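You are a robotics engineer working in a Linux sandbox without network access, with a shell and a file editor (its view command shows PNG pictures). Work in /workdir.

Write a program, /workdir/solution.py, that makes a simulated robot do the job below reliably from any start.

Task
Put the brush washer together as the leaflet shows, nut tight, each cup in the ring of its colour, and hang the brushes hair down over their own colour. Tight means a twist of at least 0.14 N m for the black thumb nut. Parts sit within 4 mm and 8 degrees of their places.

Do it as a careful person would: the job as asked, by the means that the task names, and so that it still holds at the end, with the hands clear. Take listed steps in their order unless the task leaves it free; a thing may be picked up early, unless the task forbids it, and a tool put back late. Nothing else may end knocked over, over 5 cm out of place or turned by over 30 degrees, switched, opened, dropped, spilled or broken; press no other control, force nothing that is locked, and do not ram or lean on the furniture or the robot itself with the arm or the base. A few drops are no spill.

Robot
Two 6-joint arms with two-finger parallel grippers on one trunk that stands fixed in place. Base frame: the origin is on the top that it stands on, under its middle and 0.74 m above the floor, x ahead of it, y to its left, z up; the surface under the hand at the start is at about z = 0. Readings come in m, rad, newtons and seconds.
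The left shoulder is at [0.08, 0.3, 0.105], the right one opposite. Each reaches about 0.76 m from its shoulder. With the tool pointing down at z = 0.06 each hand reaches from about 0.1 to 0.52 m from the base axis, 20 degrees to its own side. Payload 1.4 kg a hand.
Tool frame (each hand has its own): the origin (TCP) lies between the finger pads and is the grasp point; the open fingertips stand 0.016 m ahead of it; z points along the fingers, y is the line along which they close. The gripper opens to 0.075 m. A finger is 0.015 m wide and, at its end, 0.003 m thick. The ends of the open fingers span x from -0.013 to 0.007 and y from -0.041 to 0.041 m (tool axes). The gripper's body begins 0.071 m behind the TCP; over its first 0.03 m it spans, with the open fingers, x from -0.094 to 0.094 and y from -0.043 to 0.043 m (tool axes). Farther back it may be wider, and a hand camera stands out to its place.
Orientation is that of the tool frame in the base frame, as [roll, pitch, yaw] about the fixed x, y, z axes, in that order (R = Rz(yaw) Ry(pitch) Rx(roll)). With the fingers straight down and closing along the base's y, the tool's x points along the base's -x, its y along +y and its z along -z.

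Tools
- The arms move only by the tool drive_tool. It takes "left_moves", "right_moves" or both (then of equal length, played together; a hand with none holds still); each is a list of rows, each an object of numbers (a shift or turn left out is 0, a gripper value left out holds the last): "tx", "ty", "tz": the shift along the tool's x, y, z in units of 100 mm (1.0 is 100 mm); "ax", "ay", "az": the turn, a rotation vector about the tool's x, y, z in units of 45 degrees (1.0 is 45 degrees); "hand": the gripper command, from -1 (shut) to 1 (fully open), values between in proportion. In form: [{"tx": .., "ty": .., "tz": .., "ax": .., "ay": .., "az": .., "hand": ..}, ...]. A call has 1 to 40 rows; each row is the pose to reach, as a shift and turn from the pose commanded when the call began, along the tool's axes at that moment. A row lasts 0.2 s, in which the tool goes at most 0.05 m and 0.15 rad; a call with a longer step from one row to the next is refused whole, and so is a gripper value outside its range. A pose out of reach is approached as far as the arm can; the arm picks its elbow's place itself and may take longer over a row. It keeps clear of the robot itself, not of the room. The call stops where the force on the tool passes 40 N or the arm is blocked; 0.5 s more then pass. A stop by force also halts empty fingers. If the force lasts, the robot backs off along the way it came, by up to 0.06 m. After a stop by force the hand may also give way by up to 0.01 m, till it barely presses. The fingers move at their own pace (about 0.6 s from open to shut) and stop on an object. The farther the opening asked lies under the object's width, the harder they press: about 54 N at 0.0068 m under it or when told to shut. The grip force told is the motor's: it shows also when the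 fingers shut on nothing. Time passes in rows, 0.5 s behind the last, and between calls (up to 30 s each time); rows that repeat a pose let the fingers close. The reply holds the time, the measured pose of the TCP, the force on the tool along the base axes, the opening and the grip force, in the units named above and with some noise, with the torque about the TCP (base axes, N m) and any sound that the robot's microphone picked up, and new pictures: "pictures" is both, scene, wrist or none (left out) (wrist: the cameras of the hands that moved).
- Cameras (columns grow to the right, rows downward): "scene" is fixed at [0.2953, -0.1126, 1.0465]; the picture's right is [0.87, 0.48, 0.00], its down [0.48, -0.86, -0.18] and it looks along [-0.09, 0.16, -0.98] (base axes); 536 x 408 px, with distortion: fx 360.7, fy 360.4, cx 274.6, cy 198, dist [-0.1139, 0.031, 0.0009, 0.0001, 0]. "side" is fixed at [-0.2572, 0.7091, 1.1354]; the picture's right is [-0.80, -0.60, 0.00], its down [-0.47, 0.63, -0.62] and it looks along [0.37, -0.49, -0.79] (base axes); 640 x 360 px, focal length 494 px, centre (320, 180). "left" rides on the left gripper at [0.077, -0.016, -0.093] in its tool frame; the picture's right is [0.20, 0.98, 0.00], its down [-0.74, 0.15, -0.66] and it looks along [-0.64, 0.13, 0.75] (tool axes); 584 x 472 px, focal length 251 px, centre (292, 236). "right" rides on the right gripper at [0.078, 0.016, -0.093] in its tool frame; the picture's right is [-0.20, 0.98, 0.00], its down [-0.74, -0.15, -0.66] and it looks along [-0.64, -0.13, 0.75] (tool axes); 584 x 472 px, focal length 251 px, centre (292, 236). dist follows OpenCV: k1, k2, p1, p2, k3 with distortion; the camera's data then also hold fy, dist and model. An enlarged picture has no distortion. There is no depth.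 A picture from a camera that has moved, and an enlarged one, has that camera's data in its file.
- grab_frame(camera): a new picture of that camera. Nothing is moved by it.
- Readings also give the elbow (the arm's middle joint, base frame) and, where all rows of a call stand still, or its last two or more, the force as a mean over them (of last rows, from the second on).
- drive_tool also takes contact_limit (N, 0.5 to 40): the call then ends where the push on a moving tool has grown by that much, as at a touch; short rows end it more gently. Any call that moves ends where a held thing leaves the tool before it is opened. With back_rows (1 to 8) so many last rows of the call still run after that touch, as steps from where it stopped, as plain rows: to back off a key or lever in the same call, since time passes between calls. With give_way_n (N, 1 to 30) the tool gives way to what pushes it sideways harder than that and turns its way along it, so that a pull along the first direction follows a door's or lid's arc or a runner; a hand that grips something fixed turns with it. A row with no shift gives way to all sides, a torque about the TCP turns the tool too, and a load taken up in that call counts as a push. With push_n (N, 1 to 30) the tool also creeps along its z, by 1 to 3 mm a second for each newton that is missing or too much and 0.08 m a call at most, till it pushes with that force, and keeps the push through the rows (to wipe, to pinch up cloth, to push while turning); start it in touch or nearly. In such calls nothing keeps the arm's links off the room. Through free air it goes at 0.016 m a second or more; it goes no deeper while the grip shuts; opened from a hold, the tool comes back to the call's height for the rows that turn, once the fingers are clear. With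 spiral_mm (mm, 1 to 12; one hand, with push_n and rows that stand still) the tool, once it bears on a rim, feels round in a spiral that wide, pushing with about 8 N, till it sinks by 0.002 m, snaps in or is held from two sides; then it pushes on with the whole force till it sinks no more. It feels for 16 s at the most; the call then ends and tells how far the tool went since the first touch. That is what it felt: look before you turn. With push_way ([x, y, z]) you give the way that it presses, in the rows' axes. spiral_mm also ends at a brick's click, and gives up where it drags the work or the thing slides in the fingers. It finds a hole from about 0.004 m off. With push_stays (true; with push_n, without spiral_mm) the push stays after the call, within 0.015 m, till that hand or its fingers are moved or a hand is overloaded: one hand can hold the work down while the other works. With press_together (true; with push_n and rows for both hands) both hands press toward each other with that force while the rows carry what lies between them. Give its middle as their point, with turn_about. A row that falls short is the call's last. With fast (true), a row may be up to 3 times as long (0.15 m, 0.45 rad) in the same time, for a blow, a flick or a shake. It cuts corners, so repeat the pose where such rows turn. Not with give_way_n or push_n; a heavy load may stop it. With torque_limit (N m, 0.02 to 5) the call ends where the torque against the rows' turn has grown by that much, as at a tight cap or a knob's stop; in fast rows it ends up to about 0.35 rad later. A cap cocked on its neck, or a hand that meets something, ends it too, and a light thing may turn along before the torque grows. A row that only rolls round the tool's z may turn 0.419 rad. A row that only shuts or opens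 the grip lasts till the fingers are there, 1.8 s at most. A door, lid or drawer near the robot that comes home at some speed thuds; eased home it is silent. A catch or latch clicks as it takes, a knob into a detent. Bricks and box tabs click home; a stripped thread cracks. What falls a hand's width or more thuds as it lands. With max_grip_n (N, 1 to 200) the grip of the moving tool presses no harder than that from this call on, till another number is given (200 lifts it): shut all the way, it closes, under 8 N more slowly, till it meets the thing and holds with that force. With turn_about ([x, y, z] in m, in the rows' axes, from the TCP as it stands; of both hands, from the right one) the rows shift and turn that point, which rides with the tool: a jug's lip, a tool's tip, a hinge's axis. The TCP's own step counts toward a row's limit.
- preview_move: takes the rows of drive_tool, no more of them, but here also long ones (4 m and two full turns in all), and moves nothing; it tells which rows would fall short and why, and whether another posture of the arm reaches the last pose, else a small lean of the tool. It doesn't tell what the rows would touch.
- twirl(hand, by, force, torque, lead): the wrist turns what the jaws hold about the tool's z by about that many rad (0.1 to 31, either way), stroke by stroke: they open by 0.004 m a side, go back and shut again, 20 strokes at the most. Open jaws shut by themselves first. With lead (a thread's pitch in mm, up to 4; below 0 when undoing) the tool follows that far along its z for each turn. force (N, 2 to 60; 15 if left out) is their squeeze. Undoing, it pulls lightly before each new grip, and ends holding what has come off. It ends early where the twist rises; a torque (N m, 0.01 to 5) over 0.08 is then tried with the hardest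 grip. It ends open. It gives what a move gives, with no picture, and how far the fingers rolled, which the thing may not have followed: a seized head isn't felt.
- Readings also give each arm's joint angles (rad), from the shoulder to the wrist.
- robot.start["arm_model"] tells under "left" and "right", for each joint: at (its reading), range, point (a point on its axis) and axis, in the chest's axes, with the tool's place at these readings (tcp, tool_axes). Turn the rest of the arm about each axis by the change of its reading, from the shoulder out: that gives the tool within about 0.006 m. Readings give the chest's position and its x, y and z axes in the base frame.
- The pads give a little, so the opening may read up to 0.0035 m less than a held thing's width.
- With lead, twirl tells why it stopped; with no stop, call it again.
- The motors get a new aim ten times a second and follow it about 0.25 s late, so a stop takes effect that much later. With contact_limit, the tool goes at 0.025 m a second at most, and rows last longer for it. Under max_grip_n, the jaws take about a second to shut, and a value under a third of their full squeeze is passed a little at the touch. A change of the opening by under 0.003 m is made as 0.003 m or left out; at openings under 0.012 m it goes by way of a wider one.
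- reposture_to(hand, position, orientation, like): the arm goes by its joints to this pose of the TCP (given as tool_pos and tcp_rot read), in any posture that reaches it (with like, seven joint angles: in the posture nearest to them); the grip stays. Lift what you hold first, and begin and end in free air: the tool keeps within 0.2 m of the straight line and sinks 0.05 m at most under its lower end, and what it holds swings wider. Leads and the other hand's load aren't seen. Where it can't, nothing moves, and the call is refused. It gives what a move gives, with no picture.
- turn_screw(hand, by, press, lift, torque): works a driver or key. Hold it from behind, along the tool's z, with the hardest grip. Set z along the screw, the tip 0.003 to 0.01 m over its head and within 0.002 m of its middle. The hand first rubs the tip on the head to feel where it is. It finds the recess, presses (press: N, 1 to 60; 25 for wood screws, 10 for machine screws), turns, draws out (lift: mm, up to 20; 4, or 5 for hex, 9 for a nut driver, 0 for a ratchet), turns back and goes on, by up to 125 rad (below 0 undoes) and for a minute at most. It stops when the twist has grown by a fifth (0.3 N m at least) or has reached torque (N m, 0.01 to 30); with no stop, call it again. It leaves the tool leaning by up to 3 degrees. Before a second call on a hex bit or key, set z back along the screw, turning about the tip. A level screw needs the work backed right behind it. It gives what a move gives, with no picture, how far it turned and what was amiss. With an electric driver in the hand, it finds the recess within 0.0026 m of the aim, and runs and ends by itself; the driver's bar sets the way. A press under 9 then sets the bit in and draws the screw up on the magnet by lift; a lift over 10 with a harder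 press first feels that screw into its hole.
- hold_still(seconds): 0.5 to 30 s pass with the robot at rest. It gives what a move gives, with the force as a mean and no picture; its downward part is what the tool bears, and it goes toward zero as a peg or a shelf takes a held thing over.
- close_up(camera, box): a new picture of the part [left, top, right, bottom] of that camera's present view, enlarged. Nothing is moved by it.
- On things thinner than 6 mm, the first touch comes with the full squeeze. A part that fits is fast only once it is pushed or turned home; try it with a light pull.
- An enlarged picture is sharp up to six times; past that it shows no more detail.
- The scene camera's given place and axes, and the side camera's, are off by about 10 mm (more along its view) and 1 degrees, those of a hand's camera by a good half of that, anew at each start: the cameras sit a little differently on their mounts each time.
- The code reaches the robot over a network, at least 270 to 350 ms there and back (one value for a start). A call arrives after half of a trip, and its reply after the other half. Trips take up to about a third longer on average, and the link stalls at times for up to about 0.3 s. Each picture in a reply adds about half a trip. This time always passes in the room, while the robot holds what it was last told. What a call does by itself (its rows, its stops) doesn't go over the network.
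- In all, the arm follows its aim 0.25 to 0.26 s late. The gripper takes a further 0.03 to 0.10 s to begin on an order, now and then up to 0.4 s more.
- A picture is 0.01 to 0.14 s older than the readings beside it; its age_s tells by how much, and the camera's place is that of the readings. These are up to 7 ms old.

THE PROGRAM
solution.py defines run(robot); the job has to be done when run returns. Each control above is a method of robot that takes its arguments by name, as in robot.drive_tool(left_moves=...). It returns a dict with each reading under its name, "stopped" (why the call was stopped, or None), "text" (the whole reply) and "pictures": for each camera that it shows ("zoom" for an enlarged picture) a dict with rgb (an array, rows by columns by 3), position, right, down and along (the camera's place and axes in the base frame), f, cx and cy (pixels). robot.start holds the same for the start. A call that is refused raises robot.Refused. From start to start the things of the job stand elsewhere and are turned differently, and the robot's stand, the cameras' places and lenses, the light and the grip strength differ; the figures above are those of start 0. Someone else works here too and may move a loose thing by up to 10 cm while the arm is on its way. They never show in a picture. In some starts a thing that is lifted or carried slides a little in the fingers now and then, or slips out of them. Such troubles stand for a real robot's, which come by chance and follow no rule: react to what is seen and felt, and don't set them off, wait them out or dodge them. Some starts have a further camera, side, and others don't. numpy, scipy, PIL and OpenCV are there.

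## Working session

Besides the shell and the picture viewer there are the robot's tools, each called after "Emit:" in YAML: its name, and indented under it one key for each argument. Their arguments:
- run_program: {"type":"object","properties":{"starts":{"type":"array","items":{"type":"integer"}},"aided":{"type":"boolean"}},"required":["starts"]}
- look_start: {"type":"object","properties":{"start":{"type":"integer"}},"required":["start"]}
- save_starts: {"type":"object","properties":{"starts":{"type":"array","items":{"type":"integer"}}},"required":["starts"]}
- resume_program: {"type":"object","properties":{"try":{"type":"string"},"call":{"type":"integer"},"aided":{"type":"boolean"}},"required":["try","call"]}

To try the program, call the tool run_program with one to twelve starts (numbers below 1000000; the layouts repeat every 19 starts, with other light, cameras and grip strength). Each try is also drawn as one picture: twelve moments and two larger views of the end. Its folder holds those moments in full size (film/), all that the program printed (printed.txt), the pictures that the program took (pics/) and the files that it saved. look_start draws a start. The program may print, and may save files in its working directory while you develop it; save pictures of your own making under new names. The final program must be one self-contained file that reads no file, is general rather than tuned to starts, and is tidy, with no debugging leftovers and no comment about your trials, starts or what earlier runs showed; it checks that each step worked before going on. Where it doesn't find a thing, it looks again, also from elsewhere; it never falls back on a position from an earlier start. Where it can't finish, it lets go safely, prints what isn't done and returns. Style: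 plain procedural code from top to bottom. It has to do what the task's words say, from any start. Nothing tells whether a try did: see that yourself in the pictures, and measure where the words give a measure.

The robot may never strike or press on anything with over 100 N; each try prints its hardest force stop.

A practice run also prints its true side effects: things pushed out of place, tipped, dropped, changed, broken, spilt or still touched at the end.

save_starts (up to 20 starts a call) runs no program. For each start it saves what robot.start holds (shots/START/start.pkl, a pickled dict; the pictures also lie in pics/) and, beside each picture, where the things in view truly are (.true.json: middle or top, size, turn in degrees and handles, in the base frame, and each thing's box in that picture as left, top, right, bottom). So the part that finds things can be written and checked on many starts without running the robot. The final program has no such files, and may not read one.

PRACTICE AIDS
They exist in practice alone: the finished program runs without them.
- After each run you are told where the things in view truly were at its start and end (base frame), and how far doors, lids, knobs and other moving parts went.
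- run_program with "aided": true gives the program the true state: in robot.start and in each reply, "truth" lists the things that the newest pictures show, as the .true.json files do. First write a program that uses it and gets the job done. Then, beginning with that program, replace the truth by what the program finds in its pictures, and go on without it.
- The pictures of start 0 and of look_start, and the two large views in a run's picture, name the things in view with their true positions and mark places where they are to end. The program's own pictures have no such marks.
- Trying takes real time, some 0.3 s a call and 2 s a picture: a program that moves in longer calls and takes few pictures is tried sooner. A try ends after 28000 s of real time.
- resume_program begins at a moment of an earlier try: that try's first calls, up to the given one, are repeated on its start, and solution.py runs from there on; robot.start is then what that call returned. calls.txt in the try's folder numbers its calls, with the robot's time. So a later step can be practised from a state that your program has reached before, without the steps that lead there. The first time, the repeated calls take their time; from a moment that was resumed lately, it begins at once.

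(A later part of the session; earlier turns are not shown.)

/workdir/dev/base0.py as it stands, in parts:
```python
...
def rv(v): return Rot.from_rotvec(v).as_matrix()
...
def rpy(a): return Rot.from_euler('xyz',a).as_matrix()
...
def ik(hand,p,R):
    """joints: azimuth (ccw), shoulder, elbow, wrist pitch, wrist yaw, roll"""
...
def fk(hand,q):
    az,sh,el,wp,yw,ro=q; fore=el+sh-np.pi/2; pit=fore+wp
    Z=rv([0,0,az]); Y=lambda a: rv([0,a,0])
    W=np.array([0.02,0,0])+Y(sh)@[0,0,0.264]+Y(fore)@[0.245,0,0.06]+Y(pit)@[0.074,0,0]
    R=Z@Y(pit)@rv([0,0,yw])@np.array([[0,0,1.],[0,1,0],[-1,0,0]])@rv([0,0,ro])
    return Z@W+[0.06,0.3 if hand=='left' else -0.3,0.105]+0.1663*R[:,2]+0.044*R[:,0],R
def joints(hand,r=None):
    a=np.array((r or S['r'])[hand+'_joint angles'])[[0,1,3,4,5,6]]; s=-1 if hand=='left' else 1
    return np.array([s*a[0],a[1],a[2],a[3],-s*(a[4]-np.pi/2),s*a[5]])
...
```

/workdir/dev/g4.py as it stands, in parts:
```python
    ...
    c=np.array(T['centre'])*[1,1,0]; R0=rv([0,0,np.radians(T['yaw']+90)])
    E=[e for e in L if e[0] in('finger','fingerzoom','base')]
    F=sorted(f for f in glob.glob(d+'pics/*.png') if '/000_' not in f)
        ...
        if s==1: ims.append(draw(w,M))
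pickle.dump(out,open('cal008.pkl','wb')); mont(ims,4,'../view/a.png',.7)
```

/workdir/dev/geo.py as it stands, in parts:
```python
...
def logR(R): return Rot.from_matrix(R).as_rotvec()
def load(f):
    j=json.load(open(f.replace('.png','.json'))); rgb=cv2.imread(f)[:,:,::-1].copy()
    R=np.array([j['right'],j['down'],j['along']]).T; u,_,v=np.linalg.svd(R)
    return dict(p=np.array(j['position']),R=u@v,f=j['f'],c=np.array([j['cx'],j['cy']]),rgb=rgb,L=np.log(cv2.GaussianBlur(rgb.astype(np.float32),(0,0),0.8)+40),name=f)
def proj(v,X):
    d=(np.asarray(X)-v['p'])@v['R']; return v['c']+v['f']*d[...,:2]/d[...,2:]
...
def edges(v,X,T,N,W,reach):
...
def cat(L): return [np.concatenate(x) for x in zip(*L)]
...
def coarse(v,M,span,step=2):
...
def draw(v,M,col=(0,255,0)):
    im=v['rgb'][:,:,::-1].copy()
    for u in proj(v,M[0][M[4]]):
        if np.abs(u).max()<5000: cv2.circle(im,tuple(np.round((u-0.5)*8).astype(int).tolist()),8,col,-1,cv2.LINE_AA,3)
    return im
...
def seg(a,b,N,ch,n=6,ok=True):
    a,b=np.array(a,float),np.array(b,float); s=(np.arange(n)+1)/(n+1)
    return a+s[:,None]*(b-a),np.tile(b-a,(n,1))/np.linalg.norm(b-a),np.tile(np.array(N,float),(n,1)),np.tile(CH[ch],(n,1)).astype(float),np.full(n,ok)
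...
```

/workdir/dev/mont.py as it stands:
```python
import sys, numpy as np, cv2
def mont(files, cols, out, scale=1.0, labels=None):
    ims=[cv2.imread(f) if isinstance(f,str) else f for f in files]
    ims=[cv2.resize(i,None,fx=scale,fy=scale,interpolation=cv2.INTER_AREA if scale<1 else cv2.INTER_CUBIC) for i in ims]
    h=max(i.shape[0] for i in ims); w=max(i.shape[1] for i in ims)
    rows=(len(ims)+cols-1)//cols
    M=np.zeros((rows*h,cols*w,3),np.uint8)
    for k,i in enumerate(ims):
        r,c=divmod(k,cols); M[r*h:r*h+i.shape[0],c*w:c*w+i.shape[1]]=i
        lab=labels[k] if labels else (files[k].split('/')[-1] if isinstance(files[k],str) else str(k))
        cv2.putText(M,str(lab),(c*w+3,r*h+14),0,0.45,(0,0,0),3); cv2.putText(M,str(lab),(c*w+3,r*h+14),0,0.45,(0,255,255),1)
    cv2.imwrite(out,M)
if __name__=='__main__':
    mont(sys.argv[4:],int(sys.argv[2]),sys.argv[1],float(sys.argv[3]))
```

```bash
cd /workdir/dev && cat > f2.py <<'EOF'
import pickle,numpy as np,base0
from base0 import *
CAM={'left':np.array([0.07751,-0.0161,-0.09337,-0.59918,-0.48836,1.30371]),'right':np.array([0.0776,0.01614,-0.09269,-0.51459,-0.63262,1.68974])}
for s in (1,2):
    L=pickle.load(open(f'../runs/008_start{s}/log.pkl','rb'))
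    print('idle right arm', np.array([e[3]['right_tool_pos']+e[3]['right_tcp_rot'] for e in L if e[0]=='play' and e[1]=='left'])[:6])
    for a,b in zip(L,L[1:]):
        if b[0]=='base' and a[1]=='left':
            h=a[1]; r=a[3]; c=b[2][h]; p=np.array(r[h+'_tool_pos']); R=rpy(r[h+'_tcp_rot'])
            Rc=np.array([c['right'],c['down'],c['along']]).T@rv(CAM[h][3:]).T; pc=c['position']-Rc@CAM[h][:3]
            print((1000*(ik(h,p,R)-a[2][-1])).round(0),(1000*(ik(h,pc,Rc)-a[2][-1])).round(0),(1000*(joints(h,r)-a[2][-1])).round(0),np.sign(a[2][-1]-a[2][0]),(1000*(pc-p)).round(1))
EOF
python3 f2.py
```

```text
idle right arm [[ 0.3592 -0.2984  0.2032  3.138   0.349   3.142 ]
 [ 0.3592 -0.2985  0.203   3.138   0.349   3.142 ]
 [ 0.3596 -0.2999  0.2016  3.138   0.349   3.14  ]
 [ 0.3595 -0.3     0.2014  3.138   0.349   3.14  ]
 [ 0.3594 -0.3     0.2012  3.138   0.347   3.14  ]
 [ 0.3594 -0.3001  0.2011  3.138   0.347   3.138 ]]
[  1.  -4.  -5.  -5.   5. -10.] [-0. -4. -5. -3.  5. -8.] [  0.  -5.  -6.  -5.   5. -10.] [-1.  1.  1. -1. -1.  1.] [-0.6 -0.   0. ]
[ 3.  4. -3.  2. -7. -9.] [  2.   3.  -2.   3.  -7. -10.] [ 5.  3. -1.  2. -6. -7.] [-1. -1.  1. -1.  1.  1.] [-0.5  0.  -0. ]
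[-4. -2.  2.  2.  7. 11.] [-2. -3.  1.  3.  4. 11.] [-3. -3.  1.  4.  6. 12.] [ 1.  1. -1.  1. -1. -1.] [-0.2 -0.1  0.4]
[  9.   3.  -4.   3. -10.   7.] [ 6.  3. -4.  4. -9.  4.] [ 8.  3. -3.  3. -9.  7.] [-1. -1.  1. -1.  1. -1.] [-0.5 -0.3  0.1]
[ -4. -11.   6.   1.   2.   4.] [ -4. -11.   6.   2.   2.   1.] [ -4. -11.   6.   1.   1.   4.] [ 1.  1. -1.  1. -1. -1.] [-0.2 -0.  -0.1]
[ 2. -6.  8. -6. -3. -7.] [ 0. -6.  9. -6. -4. -9.] [ 1. -8.  9. -7. -3. -6.] [-1.  1. -1.  1.  1.  1.] [-0.3 -0.3  0. ]
[-5.  1. -4.  6.  8. -9.] [ -6.   2.  -5.   7.   9. -10.] [-5.  1. -4.  5.  8. -9.] [ 1. -1.  1. -1. -1.  1.] [-0.  -0.2  0. ]
[-5.  1.  9. -5.  9. -6.] [-6. -1.  9. -3.  8. -7.] [-4.  0.  9. -4.  7. -5.] [ 1. -1. -1.  1. -1.  1.] [-0.3 -0.1  0.5]
[ 6. -6. 11.  1. -9. 10.] [  4.  -5.   8.   3. -10.   8.] [ 5. -7. 10.  1. -8. 10.] [-1.  1. -1. -1.  1. -1.] [-0.6 -0.5  0.2]
[ -5. -10.   5.  -2.  12.  -5.] [ -5. -11.   6.  -1.  12.  -6.] [ -6. -10.   6.  -1.  12.  -5.] [ 1.  1. -1.  1. -1.  1.] [-0.2  0.   0.1]
idle right arm [[ 0.3627 -0.2986  0.2055  3.136   0.368   3.138 ]
 [ 0.3602 -0.2987  0.2006  3.136   0.352   3.14  ]
 [ 0.3601 -0.2987  0.2005  3.136   0.352   3.14  ]
 [ 0.3601 -0.2988  0.2004  3.136   0.352   3.14  ]
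 [ 0.3601 -0.2989  0.2004  3.136   0.352   3.138 ]
 [ 0.3601 -0.299   0.2003  3.136   0.352   3.138 ]]
[ 4.  7. -7.  2. -6. -1.] [ 5.  7. -8.  1. -7.  1.] [ 5.  6. -7.  1. -7.  1.] [-1. -1.  1. -1.  1.  1.] [ 0.4 -0.5  0.3]
[-6. -7.  7. -2. 11.  4.] [-4. -6.  6. -3. 10.  4.] [-6. -9. 10. -4. 11.  4.] [ 1.  1. -1.  1. -1. -1.] [0.7 0.1 0.1]
[ 3.  9. -9.  8. -9. -8.] [  4.  11. -12.   8. -10.  -8.] [  4.  10. -10.   7.  -8.  -8.] [-1. -1.  1. -1.  1.  1.] [ 0.4 -0.2  0.1]
[-6. -5.  4.  1.  8.  4.] [-2. -3.  0.  2.  6.  3.] [-5. -5.  5.  1.  8.  4.] [ 1.  1. -1.  1. -1. -1.] [1.1 0.2 0.7]
[  1. -12.  12.  -6.  -4.   3.] [  3. -10.  10.  -6.  -5.   3.] [  2. -11.  13.  -6.  -4.   3.] [-1.  1. -1.  1.  1. -1.] [ 0.6 -0.2 -0. ]
[-4.  6. -6.  1. 12.  4.] [-4.  6. -5. -1. 11.  3.] [-4.  4. -3. -2. 12.  4.] [ 1. -1.  1.  1. -1. -1.] [ 0.3 -0.2 -0.1]
[  5. -11.   8.   3.  -5.  -1.] [ 7. -9.  5.  4. -6.  0.] [  5. -12.   8.   1.  -6.   0.] [-1.  1. -1. -1.  1.  1.] [0.5 0.  0.3]
[-0. -7.  9. -3. -2. -7.] [ 1. -6.  6. -3. -4. -8.] [ 0. -8.  9. -2. -2. -9.] [-1.  1. -1.  1.  1.  1.] [ 0.3 -0.4  0.2]
[-3.  8. -9.  5.  5. -5.] [ -2.   9. -10.   5.   4.  -7.] [-4.  8. -8.  5.  6. -7.] [ 1. -1.  1. -1. -1.  1.] [ 0.3 -0.  -0.1]
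[-2.  9.  5.  2.  8. -4.] [-2. 10.  4. -0.  7. -6.] [-2.  8.  7.  1.  8. -5.] [ 1.  1. -1.  1. -1.  1.] [ 0.7 -0.3  0.3]
```

```bash
cd /workdir/dev && cat > g6.py <<'EOF'
from geo import *; from mont import mont
import pickle
CAM={'left':np.array([0.07751,-0.0161,-0.09337,-0.59918,-0.48836,1.30371]),'right':np.array([0.0776,0.01614,-0.09269,-0.51459,-0.63262,1.68974])}
def toolview(f,h,ref=None):
    v=load(f); v['p']=CAM[h][:3].copy()
    if ref is None: v['R']=rv(CAM[h][3:])
    else: v['R']=rv(CAM[h][3:])@load(ref)['R'].T@v['R']
    return v
P='../runs/008_start1/pics/'
v=toolview(P+'014_left.png','left')
pk=dict(A=[(219.5,184.5),(363,209.5),(262,192),(325,202)],B=[(197,215.5),(386.5,244),(248,222),(343,237)],C=[(97,286),(451,317),(172,298),(398,310)],E=[(224,199),(353,222),None,(316,217)],G=[(224,186),(360,209),(266,193),(322,202)],D=[(80.5,309.5),None,(164.5,318),None],K=[None,(481,370),None,(419,367)])
def res(z):
    w=dict(v,p=v['p']+z[:3]); r=[z[:3]/.003]
    for i,(k,U) in enumerate(pk.items()):
        X=z[3+3*i:6+3*i]
        for u,(o,s) in zip(U,((.0375,-1),(.0375,1),(.015,-1),(.015,1))):
            if u: r.append(proj(w,[X[0],s*(X[1]+o),X[2]])-u)
    return np.concatenate(r)
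s=least_squares(res,np.zeros(3+3*len(pk))); print(s.x[:3]*1000,np.abs(s.fun).max())
for k,X in zip(pk,s.x[3:].reshape(-1,3)): print(k,(X*1000).round(1))
EOF
python3 g6.py; cat ../runs/008_start1/pics/010_zoom.json ../runs/008_start1/pics/009_left.json; python3 -c "
import pickle
L=pickle.load(open('../runs/008_start1/log.pkl','rb'))
print([(e[1],e[3][e[1]+'_width']) for e in L if e[0]=='play'][:5])"
```

```text
[-0.      0.0791  0.    ] 7.592864720967327
A [ 5.3  2.5 23.8]
B [ 8.2  5.9 -7.6]
C [  0.3  27.1 -40.9]
E [-3.9 -0.1 23.2]
G [ 5.8  0.2 22.6]
D [  5.1  24.1 -53.8]
K [  3.4  25.9 -60. ]
{"position": [0.2542, 0.2829, 0.2632], "right": [-0.1885, 0.9793, -0.0742], "down": [0.4681, 0.1561, 0.8698], "along": [0.8633, 0.1292, -0.4878], "f": 1003.4, "cx": 168.0, "cy": 304.0, "age_s": 0.099}{"position": [0.2542, 0.2829, 0.2632], "right": [-0.1885, 0.9793, -0.0742], "down": [0.4681, 0.1561, 0.8698], "along": [0.8634, 0.1292, -0.4878], "f": 250.8, "cx": 292.0, "cy": 236.0, "age_s": 0.097}[('left', 0.0), ('left', 0.03), ('left', 0.0748), ('left', 0.0748), ('left', 0.0748)]
```

```bash
cd /workdir/dev && cat >> g6.py <<'EOF'
print(s.fun[3:].reshape(-1,2).round(1))
for k,U in pk.items():
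    for i,sg in ((0,-1),(1,1)):
        if U[i] and U[i+2]:
            r=least_squares(lambda X: np.r_[proj(v,X+[0,sg*.0375,0])-U[i],proj(v,X+[0,sg*.015,0])-U[i+2]],np.zeros(3)); print(k,sg,(r.x*1000).round(1),r.fun.round(1))
EOF
python3 g6.py | tail -40
```

```text
B [ 8.2  5.9 -7.6]
C [  0.3  27.1 -40.9]
E [-3.9 -0.1 23.2]
G [ 5.8  0.2 22.6]
D [  5.1  24.1 -53.8]
K [  3.4  25.9 -60. ]
[[-0.  -0.4]
 [-0.   0. ]
 [ 0.1 -0.4]
 [-0.2  0.8]
 [-2.  -1.6]
 [ 0.1  0.5]
 [ 0.5  0.4]
 [-2.3  0.2]
 [ 3.4 -4.1]
 [-0.1  6.7]
 [-0.4 -7.6]
 [ 0.8  7.5]
 [-0.3  1.1]
 [ 0.   0. ]
 [ 0.  -1.2]
 [-0.6 -0.8]
 [-0.1  0.4]
 [ 0.3 -0.2]
 [-0.7  0.5]
 [ 0.  -0.1]
 [-0.   0.2]
 [-0.1  1.4]
 [ 0.1 -1.3]]
A -1 [ 4.8 -2.6 24.1] [ 0. -0. -0.  0.]
A 1 [ 5.4  2.5 24. ] [ 0.1 -0.4 -0.1  0.4]
B -1 [ 4.3 -6.5 -3.1] [ 0.1 -0.8 -0.1  0.8]
B 1 [ 4.6  9.  -2.8] [ 0. -0. -0.  0.]
C -1 [  3.1 -25.3 -45.1] [-0.2  1.6  0.2 -1.6]
C 1 [  3.7  25.2 -40.1] [ 0.  -0.2 -0.   0.2]
E 1 [-4.7  0.1 23.6] [-0.1  0.6  0.1 -0.6]
G -1 [ 4.  -0.4 25. ] [ 0.  -0.2 -0.   0.2]
G 1 [ 4.9  1.  24.6] [ 0.  -0.1 -0.   0.1]
D -1 [  5.1 -24.2 -53.8] [ 0.  -0.1 -0.   0.2]
K 1 [  3.4  25.8 -60. ] [-0.1  1.4  0.1 -1.3]
```

```bash
cd /workdir/dev && cat > g7.py <<'EOF'
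from geo import *; from mont import mont
import pickle
CAM={'left':np.array([0.07751,-0.0161,-0.09337,-0.59918,-0.48836,1.30371]),'right':np.array([0.0776,0.01614,-0.09269,-0.51459,-0.63262,1.68974])}
def toolview(f,h,w):
    v=load(f); v['p']=CAM[h][:3].copy(); v['R']=rv(CAM[h][3:]); v['w']=w; return v
def fingers(g,eye,w):
    L=[]
    for s in (-1,1):
        V=lambda x,y,z: np.array([x,s*(y+w/2),z]); n='m' if s<0 else 'p'
        A=V(g['ax'],g['ay'],.016); G=V(g['ax'],0,.016); B=V(g['bx'],g['by'+n],-.011); C=V(g['cx'],g['cy'+n],-.048); E=V(-g['ax'],0,.016); F=V(g['fx'],0,-.03); H=V(g['hx'],0,-.048)
        sees=s*eye[1]<w/2
        L+=[seg(A+(B-A)*.1,A+(B-A)*.85,[0,s,0],'dark',8),seg(B+(C-B)*.15,B+(C-B)*.85,[0,s,0],'dark',12),seg(G+(A-G)*.3,G+(A-G)*.7,[0,0,1],'dark',2),
            seg(E+(F-E)*.1,F,[0,-s,0],'dark',14,s*eye[1]<w/2-.004 and w>.02),seg(G+(E-G)*.2,G+(E-G)*.8,[0,-s,0],'dark',3,s*eye[1]<w/2-.012 and w>.02)]
    return cat(L)
g0=dict(ax=.0048,ay=.0027,bx=.0045,bym=.0065,byp=.008,cx=.004,cym=.023,cyp=.025,fx=-.042,hx=.004)
def shift(v,span=24):
    best=None; M=fingers(g0,v['p'],v['w'])
    w=coarse(v,M,span,1); a=w['R']@v['R'].T
    return np.r_[-(a@(np.array([0,0,.0])-v['p'])+v['p']),0,0,0]*-1
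groups=[]; names=[]
for s in (1,2,3,5,7,12):
    F=sorted(f for f in glob.glob(f'../runs/008_start{s}/pics/*.png') if '/000_' not in f); L=pickle.load(open(f'../runs/008_start{s}/log.pkl','rb')); E=[e for e in L if e[0] in('finger','fingerzoom','base')]
    for h in ('left','right'):
        i=[k for k,f in enumerate(F) if h in f and E[k][0]=='finger']
        groups.append([toolview(F[i[2]],h,.0748),toolview(F[i[1]],h,.03),toolview(F[i[0]],h,0),toolview(F[i[1]+1],h,.03)]); names.append((s,h))
def mv(v,x): return dict(v,p=v['p']+x[:3],R=rv(x[3:])@v['R'])
X=np.zeros((len(groups),6))
for i,G in enumerate(groups):
    best=(-1e9,0); gr=np.arange(-.018,.0181,.0015); O=np.stack(np.meshgrid(gr,gr,gr),-1).reshape(-1,3); sc=np.zeros(len(O))
    for v in G[:2]:
        M=fingers(g0,v['p'],v['w']); B=cv2.GaussianBlur(v['L'].mean(2),(0,0),1.2)
        for P,N,ok in zip(M[0],M[2],M[4]):
            if not ok: continue
            a=np.clip(proj(v,P+N*.0012-O).astype(int),0,[583,471]); b=np.clip(proj(v,P-N*.0012-O).astype(int),0,[583,471]); sc+=np.tanh(3*(B[a[:,1],a[:,0]]-B[b[:,1],b[:,0]]))
    X[i,:3]=O[sc.argmax()]
g=dict(g0); free=[k for k in g0 if k!='hx']
for reach in (6,4,3,2,2):
    obs=[]
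    for i,G in enumerate(groups):
        for v in G:
            w=mv(v,X[i]); M=fingers(g,w['p'],v['w']); m,n,ok=edges(w,*M[:4],reach*(2 if v['f']>300 else 1)); obs.append((i,v,w['p'],m,n,ok&M[4]))
    def res(z):
        gg=dict(g); gg.update(zip(free,z[:len(free)])); xx=z[len(free):].reshape(-1,6); Ms={}
        return np.concatenate([np.sum((proj(mv(v,xx[i]),Ms.setdefault(v['w'],fingers(gg,eye,v['w'])[0]) if v['w'] not in Ms else Ms[v['w']])-m)*n,1)[ok]*(.5 if v['f']>300 else 1) for i,v,eye,m,n,ok in obs]+[(xx/([.005]*3+[.007]*3)).ravel()*.4])
    s=least_squares(res,np.r_[[g[k] for k in free],X.ravel()],loss='cauchy',f_scale=max(.5,reach/5),x_scale=1e-3,max_nfev=10)
    g.update(zip(free,s.x[:len(free)])); X=s.x[len(free):].reshape(-1,6)
    print({k:round(1000*float(g[k]),2) for k in free},np.median(np.abs(s.fun)))
for n,x in zip(names,X): print(n,(x[:3]*1000).round(1),np.degrees(x[3:]).round(2))
print(X.mean(0)*1000)
ims=[draw(mv(v,X[i]),fingers(g,v['p']+X[i,:3],v['w'])) for i in (0,3) for v in groups[i]]
mont(ims,4,'../view/a.png',.8)
EOF
timeout 550 python3 g7.py
```

```text
{'ax': 6.57, 'ay': 2.73, 'bx': 8.09, 'bym': 5.99, 'byp': 6.0, 'cx': 7.65, 'cym': 21.28, 'cyp': 21.43, 'fx': -38.56} 0.5296177559883051
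{'ax': 6.47, 'ay': 2.9, 'bx': 8.21, 'bym': 5.83, 'byp': 5.89, 'cx': 8.29, 'cym': 20.93, 'cyp': 20.77, 'fx': -37.91} 0.4510008731555618
{'ax': 6.33, 'ay': 2.98, 'bx': 8.08, 'bym': 5.85, 'byp': 5.89, 'cx': 8.07, 'cym': 21.12, 'cyp': 20.95, 'fx': -38.16} 0.3919644963561448
{'ax': 6.25, 'ay': 2.99, 'bx': 7.83, 'bym': 6.01, 'byp': 6.03, 'cx': 7.72, 'cym': 21.54, 'cyp': 21.33, 'fx': -38.25} 0.3346206548992351
{'ax': 6.24, 'ay': 3.0, 'bx': 7.83, 'bym': 6.01, 'byp': 6.04, 'cx': 7.7, 'cym': 21.55, 'cyp': 21.35, 'fx': -38.3} 0.3354578066522017
(1, 'left') [ 0.6 -2.1 -6.5] [-0.68 -0.12 -0.43]
(1, 'right') [-1.6  1.1  6.5] [0.04 0.06 0.92]
(2, 'left') [ 7.8 -0.2 -5.2] [-0.27  0.44 -0.92]
(2, 'right') [ 1.1 -1.4 -0.6] [-0.24 -0.49  0.06]
(3, 'left') [-2.5 -1.6  5. ] [-0.27 -0.13 -0.08]
(3, 'right') [-6.2 -0.   6.5] [-0.14 -0.43  0.24]
(5, 'left') [-5.9  0.3  9.6] [ 0.14  0.01 -0.15]
(5, 'right') [ 2.3 -0.6  1. ] [-0.19 -0.47  0.36]
(7, 'left') [2.6 7.3 3.3] [-0.27 -0.02 -0.68]
(7, 'right') [2.7 3.4 6.1] [-0.16  0.1   0.53]
(12, 'left') [ 5.1  2.2 -3.5] [0.27 0.45 0.35]
(12, 'right') [ 2.3 -3.8 -0.6] [-0.14  0.17  0.41]
[ 0.6965  0.3778  1.8059 -2.7933 -0.6256  0.8961]
```

View /workdir/view/a.png

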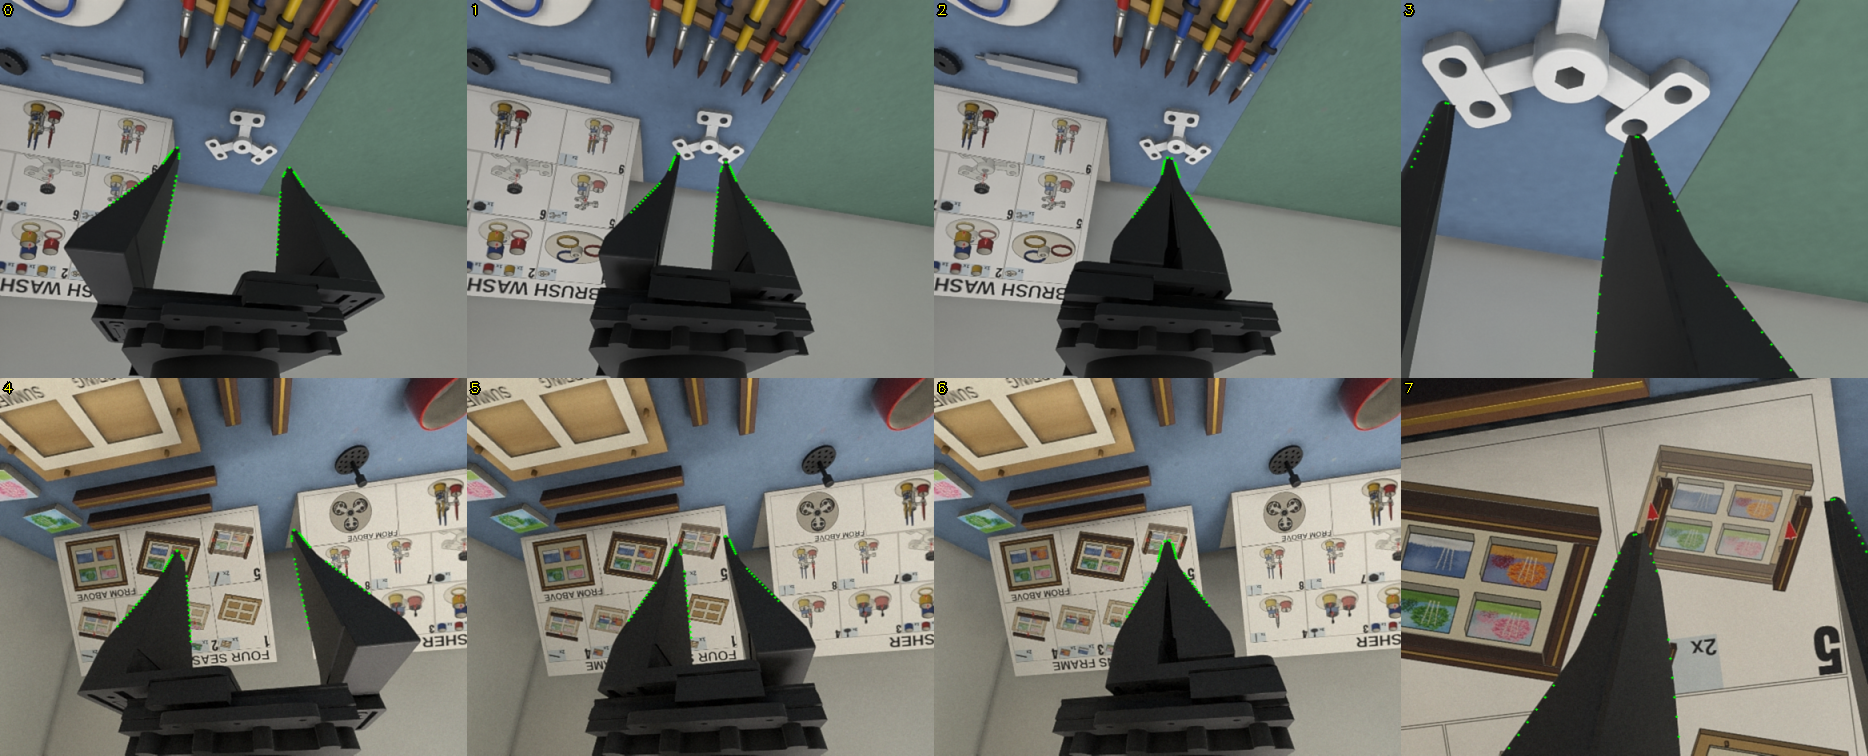

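```bash
cd /workdir/dev && cat > g8.py <<'EOF'
from geo import *; import pickle, base0
D=pickle.load(open('cal008.pkl','rb'))
CAM={'left':np.array([0.07751,-0.0161,-0.09337,-0.59918,-0.48836,1.30371])}
MT={1:[0.6,-2.1,-6.5,-.68,-.12,-.43],2:[7.8,-.2,-5.2,-.27,.44,-.92],3:[-2.5,-1.6,5,-.27,-.13,-.08],5:[-5.9,.3,9.6,.14,.01,-.15],7:[2.6,7.3,3.3,-.27,-.02,-.68],12:[5.1,2.2,-3.5,.27,.45,.35]}
def jac(h,q):
    p,R=base0.fk(h,q); J=[]
    for k in range(6):
        d=np.zeros(6); d[k]=1e-5; p1,R1=base0.fk(h,q+d); J.append(np.r_[p1-p,logR(R1@R.T)]/1e-5)
    return np.array(J).T
def grav(h,q):
    p,R=base0.fk(h,q); J=jac(h,q); c=R@[-.03,0,-.12]
    return J.T@np.r_[0,0,-1,np.cross(c,[0,0,-1])]
q0=np.array([0,.45,1.3,1.4,0,0])
def cam(h,q,x,o):
    p,R=base0.fk(h,q+x[:6]+x[12:18]*o['g']+x[18:24]*o['dir']+x[27:33]*(q-q0))
    p=p+R@x[33:36]; R=R@rv(x[36:39]); b=np.array([.06,.3,0]); p=b+rv(x[42:45])@(p-b)+x[39:42]; R=rv(x[42:45])@R
    return p+R@(CAM[h][:3]+x[6:9]),R@rv(x[9:12])@rv(CAM[h][3:])
for s,O in D.items():
    L=pickle.load(open(f'../runs/008_start{s}/log.pkl','rb')); P=[L[i-1] for i,e in enumerate(L) if e[0]=='base']
    for o,pl in zip(O,P):
        o['g']=grav(o['h'],o['q']); o['dir']=np.sign(pl[2][-1]-pl[2][0])
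    h='left'; V=[o for o in O if o['h']==h]; e=1e-6
    for name,sg,sd,ss,st,sr,sb,sbr in (('off',e,e,e,e,e,e,e),('grav',.1,e,e,e,e,e,e),('scale',e,e,.03,e,e,e,e),('toolT',e,e,e,.01,e,e,e),('toolTR',e,e,e,.01,.05,e,e),('base',e,e,e,e,e,.01,.03),('toolTR+dir',e,.003,e,.01,.05,e,e)):
        sig=np.r_[[.04]*6,[.0007]*3,[.004]*3,[sg]*6,[sd]*6,.0003,.0003,.005,[ss]*6,[st]*3,[sr]*3,[sb]*3,[sbr]*3]; x0=np.zeros(45); x0[6:9]=np.array(MT[s][:3])/1000; x0[9:12]=np.radians(MT[s][3:])
        def res(x,raw=False):
            r=[]
            for o in V:
                p,R=cam(h,o['q'],x,o); c=o['c']+[x[24],x[25],0]; Rb=rv([0,0,x[26]])
                a=R@o['Rt'].T@(o['c']-o['pt'])+p-c; b=logR(R@o['Rt'].T@Rb.T)
                r.append(np.r_[a/.0005,b/.004])
            return np.array(r)*np.r_[[.5]*3,[.004*57.3]*3] if raw else np.r_[np.ravel(r),(x-x0)/sig]
        S=least_squares(res,x0,x_scale=sig); x=S.x; r=res(x,True)
        print(s,'%-10s'%name,'%4.0f'%(2*S.cost),'rms',np.sqrt((r**2).mean(0)).round(1),'q',np.degrees(x[:6]).round(1),x[12:18].round(2) if sg>.01 else '',x[27:33].round(3) if ss>.001 else '',np.r_[x[33:36]*1000,np.degrees(x[36:39])].round(1) if st>.001 else '',np.r_[x[39:42]*1000,np.degrees(x[42:45])].round(1) if sb>.001 else '')
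EOF
timeout 550 python3 g8.py
```

```text
1 off         338 rms [1.3 1.4 1.4 0.2 0.2 0.2] q [ 2.1  1.6 -1.9  3.8  0.2  1.1]    
1 grav        140 rms [0.6 0.7 0.3 0.4 0.2 0.2] q [ 1.8  4.6 -3.3  3.7  0.1  1. ] [ 0.   -0.18  0.07  0.05 -0.28 -0.01]   
1 scale        87 rms [0.6 0.5 0.4 0.3 0.2 0.3] q [ 1.1  1.9 -3.   3.7  0.1  1.1]  [-0.02  -0.026  0.018  0.008  0.004 -0.003]  
1 toolT       295 rms [1.3 1.2 1.5 0.2 0.3 0.2] q [ 2.2  1.6 -2.5  4.2  0.3  1.2]   [-1.8  0.2  5.5  0.   0.   0. ] 
1 toolTR      291 rms [1.3 1.2 1.5 0.3 0.3 0.2] q [ 2.2  1.5 -2.3  4.1  0.3  0.5]   [-1.5  0.4  5.9  0.4  0.2  0.7] 
1 base         59 rms [0.7 0.6 0.2 0.2 0.1 0.1] q [ 0.2 -0.3 -1.   4.7  0.   0.3]    [15.3  0.6 -7.9  0.7 -0.1  0.1]
1 toolTR+dir  168 rms [0.8 0.9 1.1 0.3 0.2 0.2] q [ 2.1  2.1 -2.5  4.1  0.2  0.4]   [-1.3  0.2  4.3  0.1  0.3  0.7] 
2 off          66 rms [0.5 0.5 0.5 0.3 0.2 0.2] q [-0.7 -0.4  0.3 -0.4  1.5  3.4]    
2 grav         51 rms [0.3 0.4 0.5 0.2 0.2 0.2] q [-0.8 -0.2 -0.4 -0.2  1.5  3.4] [ 0.   -0.01  0.03  0.11  0.05 -0.01]   
2 scale        41 rms [0.3 0.3 0.5 0.2 0.2 0.2] q [-0.8 -0.1 -0.5 -0.   1.5  3.4]  [ 0.     0.012  0.013 -0.005 -0.004 -0.   ]  
2 toolT        58 rms [0.4 0.5 0.5 0.2 0.2 0.2] q [-0.7 -0.4  0.4 -0.5  1.5  3.5]   [-1.2 -0.4 -2.1  0.   0.   0. ] 
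2 toolTR       54 rms [0.4 0.5 0.5 0.2 0.2 0.2] q [-0.7 -0.4  0.4 -0.5  1.5  1.4]   [-0.7  1.  -1.6  0.1  0.4  2.1] 
2 base         46 rms [0.5 0.5 0.4 0.2 0.1 0.1] q [-0.4 -0.4  1.3 -1.4  1.4  3.2]    [-0.  -0.4  4.6  0.4 -0.2 -0.2]
2 toolTR+dir   42 rms [0.3 0.4 0.5 0.2 0.2 0.1] q [-0.7 -0.3  0.3 -0.5  1.5  1.4]   [-0.5  0.9 -1.9  0.1  0.4  2.1] 
3 off          90 rms [0.7 0.6 0.3 0.3 0.3 0.2] q [ 1.1  0.1 -0.3  0.4 -1.6  3. ]    
3 grav         54 rms [0.4 0.6 0.3 0.3 0.2 0.1] q [ 0.9  0.4 -0.1 -0.1 -1.3  2.7] [ 0.   -0.03  0.01  0.09 -0.22 -0.  ]   
3 scale        55 rms [0.7 0.5 0.4 0.2 0.1 0.1] q [ 1.  -0.1  0.2 -0.3 -1.5  2.8]  [ 0.002 -0.004  0.002 -0.001  0.014  0.   ]  
3 toolT        82 rms [0.7 0.5 0.3 0.3 0.3 0.2] q [ 1.1  0.2 -0.7  0.6 -1.6  2.9]   [ 0.6  1.4  2.3  0.  -0.   0. ] 
3 toolTR       78 rms [0.7 0.5 0.3 0.3 0.2 0.2] q [ 1.1  0.3 -0.8  0.7 -1.6  1.2]   [ 0.2  2.5  2.1  0.4 -0.3  1.7] 
3 base         42 rms [0.6 0.5 0.4 0.2 0.1 0.1] q [ 0.5  0.7 -0.7  0.9 -1.6  2.6]    [ 3.2 -0.  -6.1  0.  -1.1  0.3]
3 toolTR+dir   61 rms [0.6 0.3 0.3 0.3 0.2 0.2] q [ 1.   0.3 -0.6  0.6 -1.6  1.2]   [ 0.1  1.7  1.4  0.5 -0.3  1.7] 
5 off          86 rms [0.8 0.6 0.2 0.3 0.3 0.2] q [ 1.  -0.1  0.6 -0.1 -1.  -1.7]    
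5 grav         47 rms [0.5 0.2 0.4 0.2 0.2 0.2] q [ 0.8 -1.  -0.9  0.1 -0.8 -2. ] [0.   0.05 0.09 0.09 0.07 0.01]   
5 scale        52 rms [0.6 0.4 0.3 0.2 0.2 0.2] q [ 1.2 -0.3  0.5 -0.  -0.9 -1.9]  [ 0.007 -0.002 -0.003 -0.02  -0.    -0.003]  
5 toolT        77 rms [0.7 0.6 0.2 0.3 0.3 0.2] q [ 1.  -0.1  0.7 -0.2 -1.  -1.5]   [-0.5 -1.8 -1.9 -0.   0.  -0. ] 
5 toolTR       76 rms [0.7 0.6 0.2 0.2 0.3 0.2] q [ 1.  -0.1  0.8 -0.2 -1.  -0.6]   [-0.3 -2.4 -1.7 -0.   0.2 -0.9] 
5 base         38 rms [0.4 0.5 0.2 0.2 0.1 0.2] q [ 0.5  0.  -0.6  0.9 -1.2 -2.3]    [ 0.5  2.4 -4.7  0.4 -0.5  0.3]
5 toolTR+dir   60 rms [0.6 0.5 0.3 0.2 0.3 0.2] q [ 0.9 -0.1  0.7 -0.3 -1.  -0.7]   [-0.3 -2.  -1.9 -0.1  0.2 -0.9] 
7 off         293 rms [1.1 0.9 1.  0.2 0.2 0.2] q [-1.  -1.3  2.3 -3.8  0.4  1.7]    
7 grav        216 rms [0.7 0.8 0.5 0.4 0.3 0.2] q [-1.  -3.8  1.7 -2.9  0.3  1.8] [-0.    0.16  0.01  0.18  0.3   0.01]   
7 scale       164 rms [0.9 0.5 0.7 0.3 0.3 0.4] q [-0.5 -1.3  1.9 -2.9  0.4  2.4]  [ 0.019  0.036  0.007 -0.005 -0.006  0.007]  
7 toolT       145 rms [1.  0.5 1.1 0.2 0.2 0.2] q [-1.  -1.4  3.1 -4.3  0.5  1.5]   [ -0.1   1.4 -10.5   0.   -0.    0. ] 
7 toolTR      138 rms [1.  0.5 1.  0.2 0.2 0.2] q [-1.  -1.3  3.  -4.3  0.5  0.6]   [ -0.6   1.7 -10.9   0.6  -0.3   0.9] 
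7 base         52 rms [0.6 0.6 0.4 0.2 0.1 0.1] q [ 0.1  0.3 -1.1 -1.8  0.4  1.7]    [-12.2  -2.5  -3.4   0.2  -0.3   0.1]
7 toolTR+dir  105 rms [1.  0.4 0.7 0.2 0.2 0.1] q [-1.1 -1.5  3.3 -4.4  0.5  0.6]   [ -0.4   1.2 -11.2   0.5  -0.2   0.8] 
12 off         307 rms [1.4 1.1 1.2 0.2 0.3 0.2] q [ 1.   1.4 -2.2  4.2  1.8 -1.2]    
12 grav        156 rms [0.8 0.8 0.6 0.3 0.3 0.2] q [ 1.1  4.7 -1.8  3.8  1.7 -0.7] [-0.   -0.18 -0.02  0.12 -0.27  0.  ]   
12 scale        82 rms [0.6 0.4 0.5 0.3 0.3 0.2] q [ 0.6  1.4 -2.2  3.4  1.7 -0.7]  [-0.015 -0.032  0.005 -0.013  0.01  -0.001]  
12 toolT       250 rms [1.4 0.9 1.4 0.2 0.2 0.2] q [ 1.   1.5 -2.8  4.6  1.8 -1.2]   [ 0.5  0.3  6.4  0.   0.  -0. ] 
12 toolTR      248 rms [1.4 0.9 1.4 0.2 0.2 0.2] q [ 1.   1.5 -2.8  4.6  1.8 -0.5]   [ 0.7 -0.6  6.6  0.3  0.1 -0.7] 
12 base         60 rms [0.7 0.5 0.3 0.2 0.1 0.2] q [-0.2  0.  -1.8  5.5  1.5 -1.6]    [ 14.9   1.3 -12.3   0.1  -0.4  -0.1]
12 toolTR+dir  104 rms [0.7 0.6 0.8 0.2 0.3 0.1] q [ 1.1  1.9 -3.1  4.5  1.8 -0.4]   [ 1.1 -0.9  5.8  0.3  0.1 -0.5] 
```

```bash
cd /workdir/dev
cat > r1.py <<'EOF'
import numpy as np,cv2,pickle,json
from mont import mont
ims=[]
for s in range(19):
    S=pickle.load(open(f'../shots/{s}/start.pkl','rb')); c=S['pictures']['scene']
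    if s<3: print({k:v for k,v in c.items() if k!='rgb'})
    R=np.array([c['right'],c['down'],c['along']]); ys,xs=np.meshgrid(np.arange(.6,-.5,-.002),np.arange(.8,-.1,-.002))
    d=(np.stack([xs,ys,0*xs],-1)-c['position'])@R.T; n=d[...,:2]/d[...,2:]; r2=(n**2).sum(-1,keepdims=True); k=c.get('dist',[0]*5)
    u=n*(1+k[0]*r2+k[1]*r2**2)*[c['f'],c.get('fy',c['f'])]+[c['cx'],c['cy']]
    im=cv2.remap(c['rgb'][:,:,::-1].copy(),(u-.5).astype(np.float32),None,cv2.INTER_CUBIC)
    for x in (.5,.55,.6): cv2.line(im,(0,int((.8-x)/.002)),(550,int((.8-x)/.002)),(0,0,255),1)
    for y in (.3,0,-.3): cv2.line(im,(int((.6-y)/.002),0),(int((.6-y)/.002),450),(0,0,255),1)
    ims.append(im)
mont(ims[:12],4,'../view/a.png',.85); mont(ims[12:],4,'../view/b.png',.85)
EOF
python3 r1.py
```

```text
{'position': array([ 0.2953, -0.1126,  1.0465]), 'right': array([0.8746, 0.4848, 0.    ]), 'down': array([ 0.4769, -0.8604, -0.1798]), 'along': array([-0.0872,  0.1573, -0.9837]), 'f': 360.7, 'cx': 274.6, 'cy': 198.0, 'fy': 360.4, 'dist': array([-1.139e-01,  3.100e-02,  9.000e-04,  1.000e-04,  0.000e+00]), 'model': 'radial', 'age_s': 0.109}
{'position': array([ 0.0423, -0.1684,  1.0151]), 'right': array([ 0.778 , -0.6282,  0.    ]), 'down': array([-0.592 , -0.7331, -0.3348]), 'along': array([ 0.2104,  0.2605, -0.9423]), 'f': 484.6, 'cx': 274.6, 'cy': 198.0, 'fy': 484.3, 'dist': array([-1.139e-01,  3.100e-02,  9.000e-04,  1.000e-04,  0.000e+00]), 'model': 'radial', 'age_s': 0.087}
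{'position': array([ 0.2727, -0.0647,  1.0308]), 'right': array([0.952 , 0.3062, 0.    ]), 'down': array([ 0.3036, -0.944 , -0.1288]), 'along': array([-0.0394,  0.1226, -0.9917]), 'f': 342.9, 'cx': 274.6, 'cy': 198.0, 'fy': 342.7, 'dist': array([-1.139e-01,  3.100e-02,  9.000e-04,  1.000e-04,  0.000e+00]), 'model': 'radial', 'age_s': 0.027}
```

View /workdir/view/a.png

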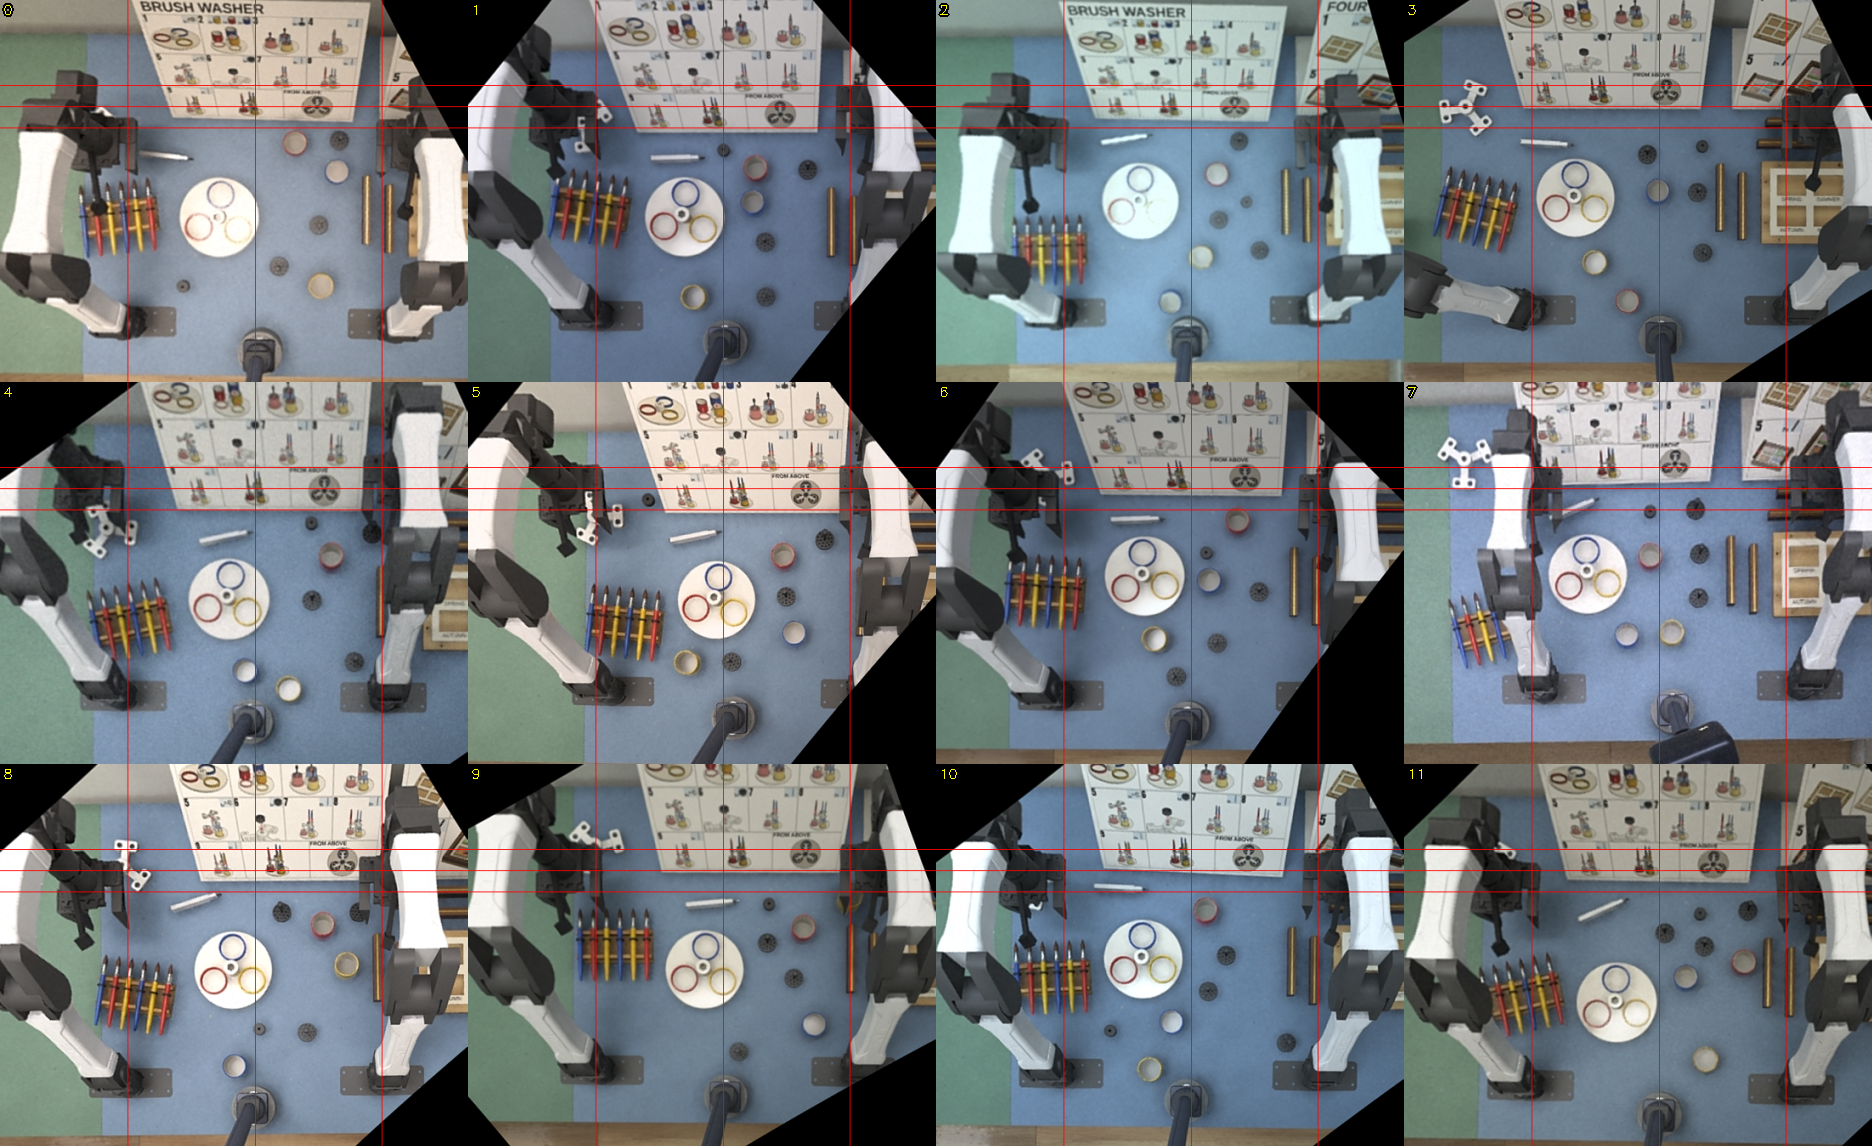

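```bash
cd /workdir && ls shots/*/pics/000_side.png | tr '\n' ' '; python3 dev/mont.py view/a.png 2 1.5 shots/2/pics/000_side.png shots/2/pics/000_scene.png shots/0/pics/000_side.png shots/0/pics/000_scene.png; cat shots/2/pics/000_side.json; python3 -c "
import pickle;S=pickle.load(open('shots/2/start.pkl','rb'));print(S.keys())"
```

```text
shots/0/pics/000_side.png shots/1/pics/000_side.png shots/10/pics/000_side.png shots/11/pics/000_side.png shots/12/pics/000_side.png shots/13/pics/000_side.png shots/14/pics/000_side.png shots/15/pics/000_side.png shots/16/pics/000_side.png shots/17/pics/000_side.png shots/18/pics/000_side.png shots/2/pics/000_side.png shots/3/pics/000_side.png shots/4/pics/000_side.png shots/5/pics/000_side.png shots/6/pics/000_side.png shots/7/pics/000_side.png shots/8/pics/000_side.png shots/9/pics/000_side.png {"position": [-0.2092, -0.5746, 1.1052], "right": [0.8292, -0.5589, 0.0], "down": [-0.4396, -0.6521, -0.6177], "along": [0.3452, 0.5122, -0.7864], "f": 494.5, "cx": 320.0, "cy": 180.0, "age_s": 0.035}dict_keys(['stopped', 'text', 'clock', 'left_tool_pos', 'left_tcp_rot', 'left_ft_force', 'left_moment', 'left_width', 'left_finger_force', 'left_joint angles', 'left_elbow', 'right_tool_pos', 'right_tcp_rot', 'right_ft_force', 'right_moment', 'right_width', 'right_finger_force', 'right_joint angles', 'right_elbow', 'chest position', 'chest axes', 'pictures', 'arm_model'])
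```

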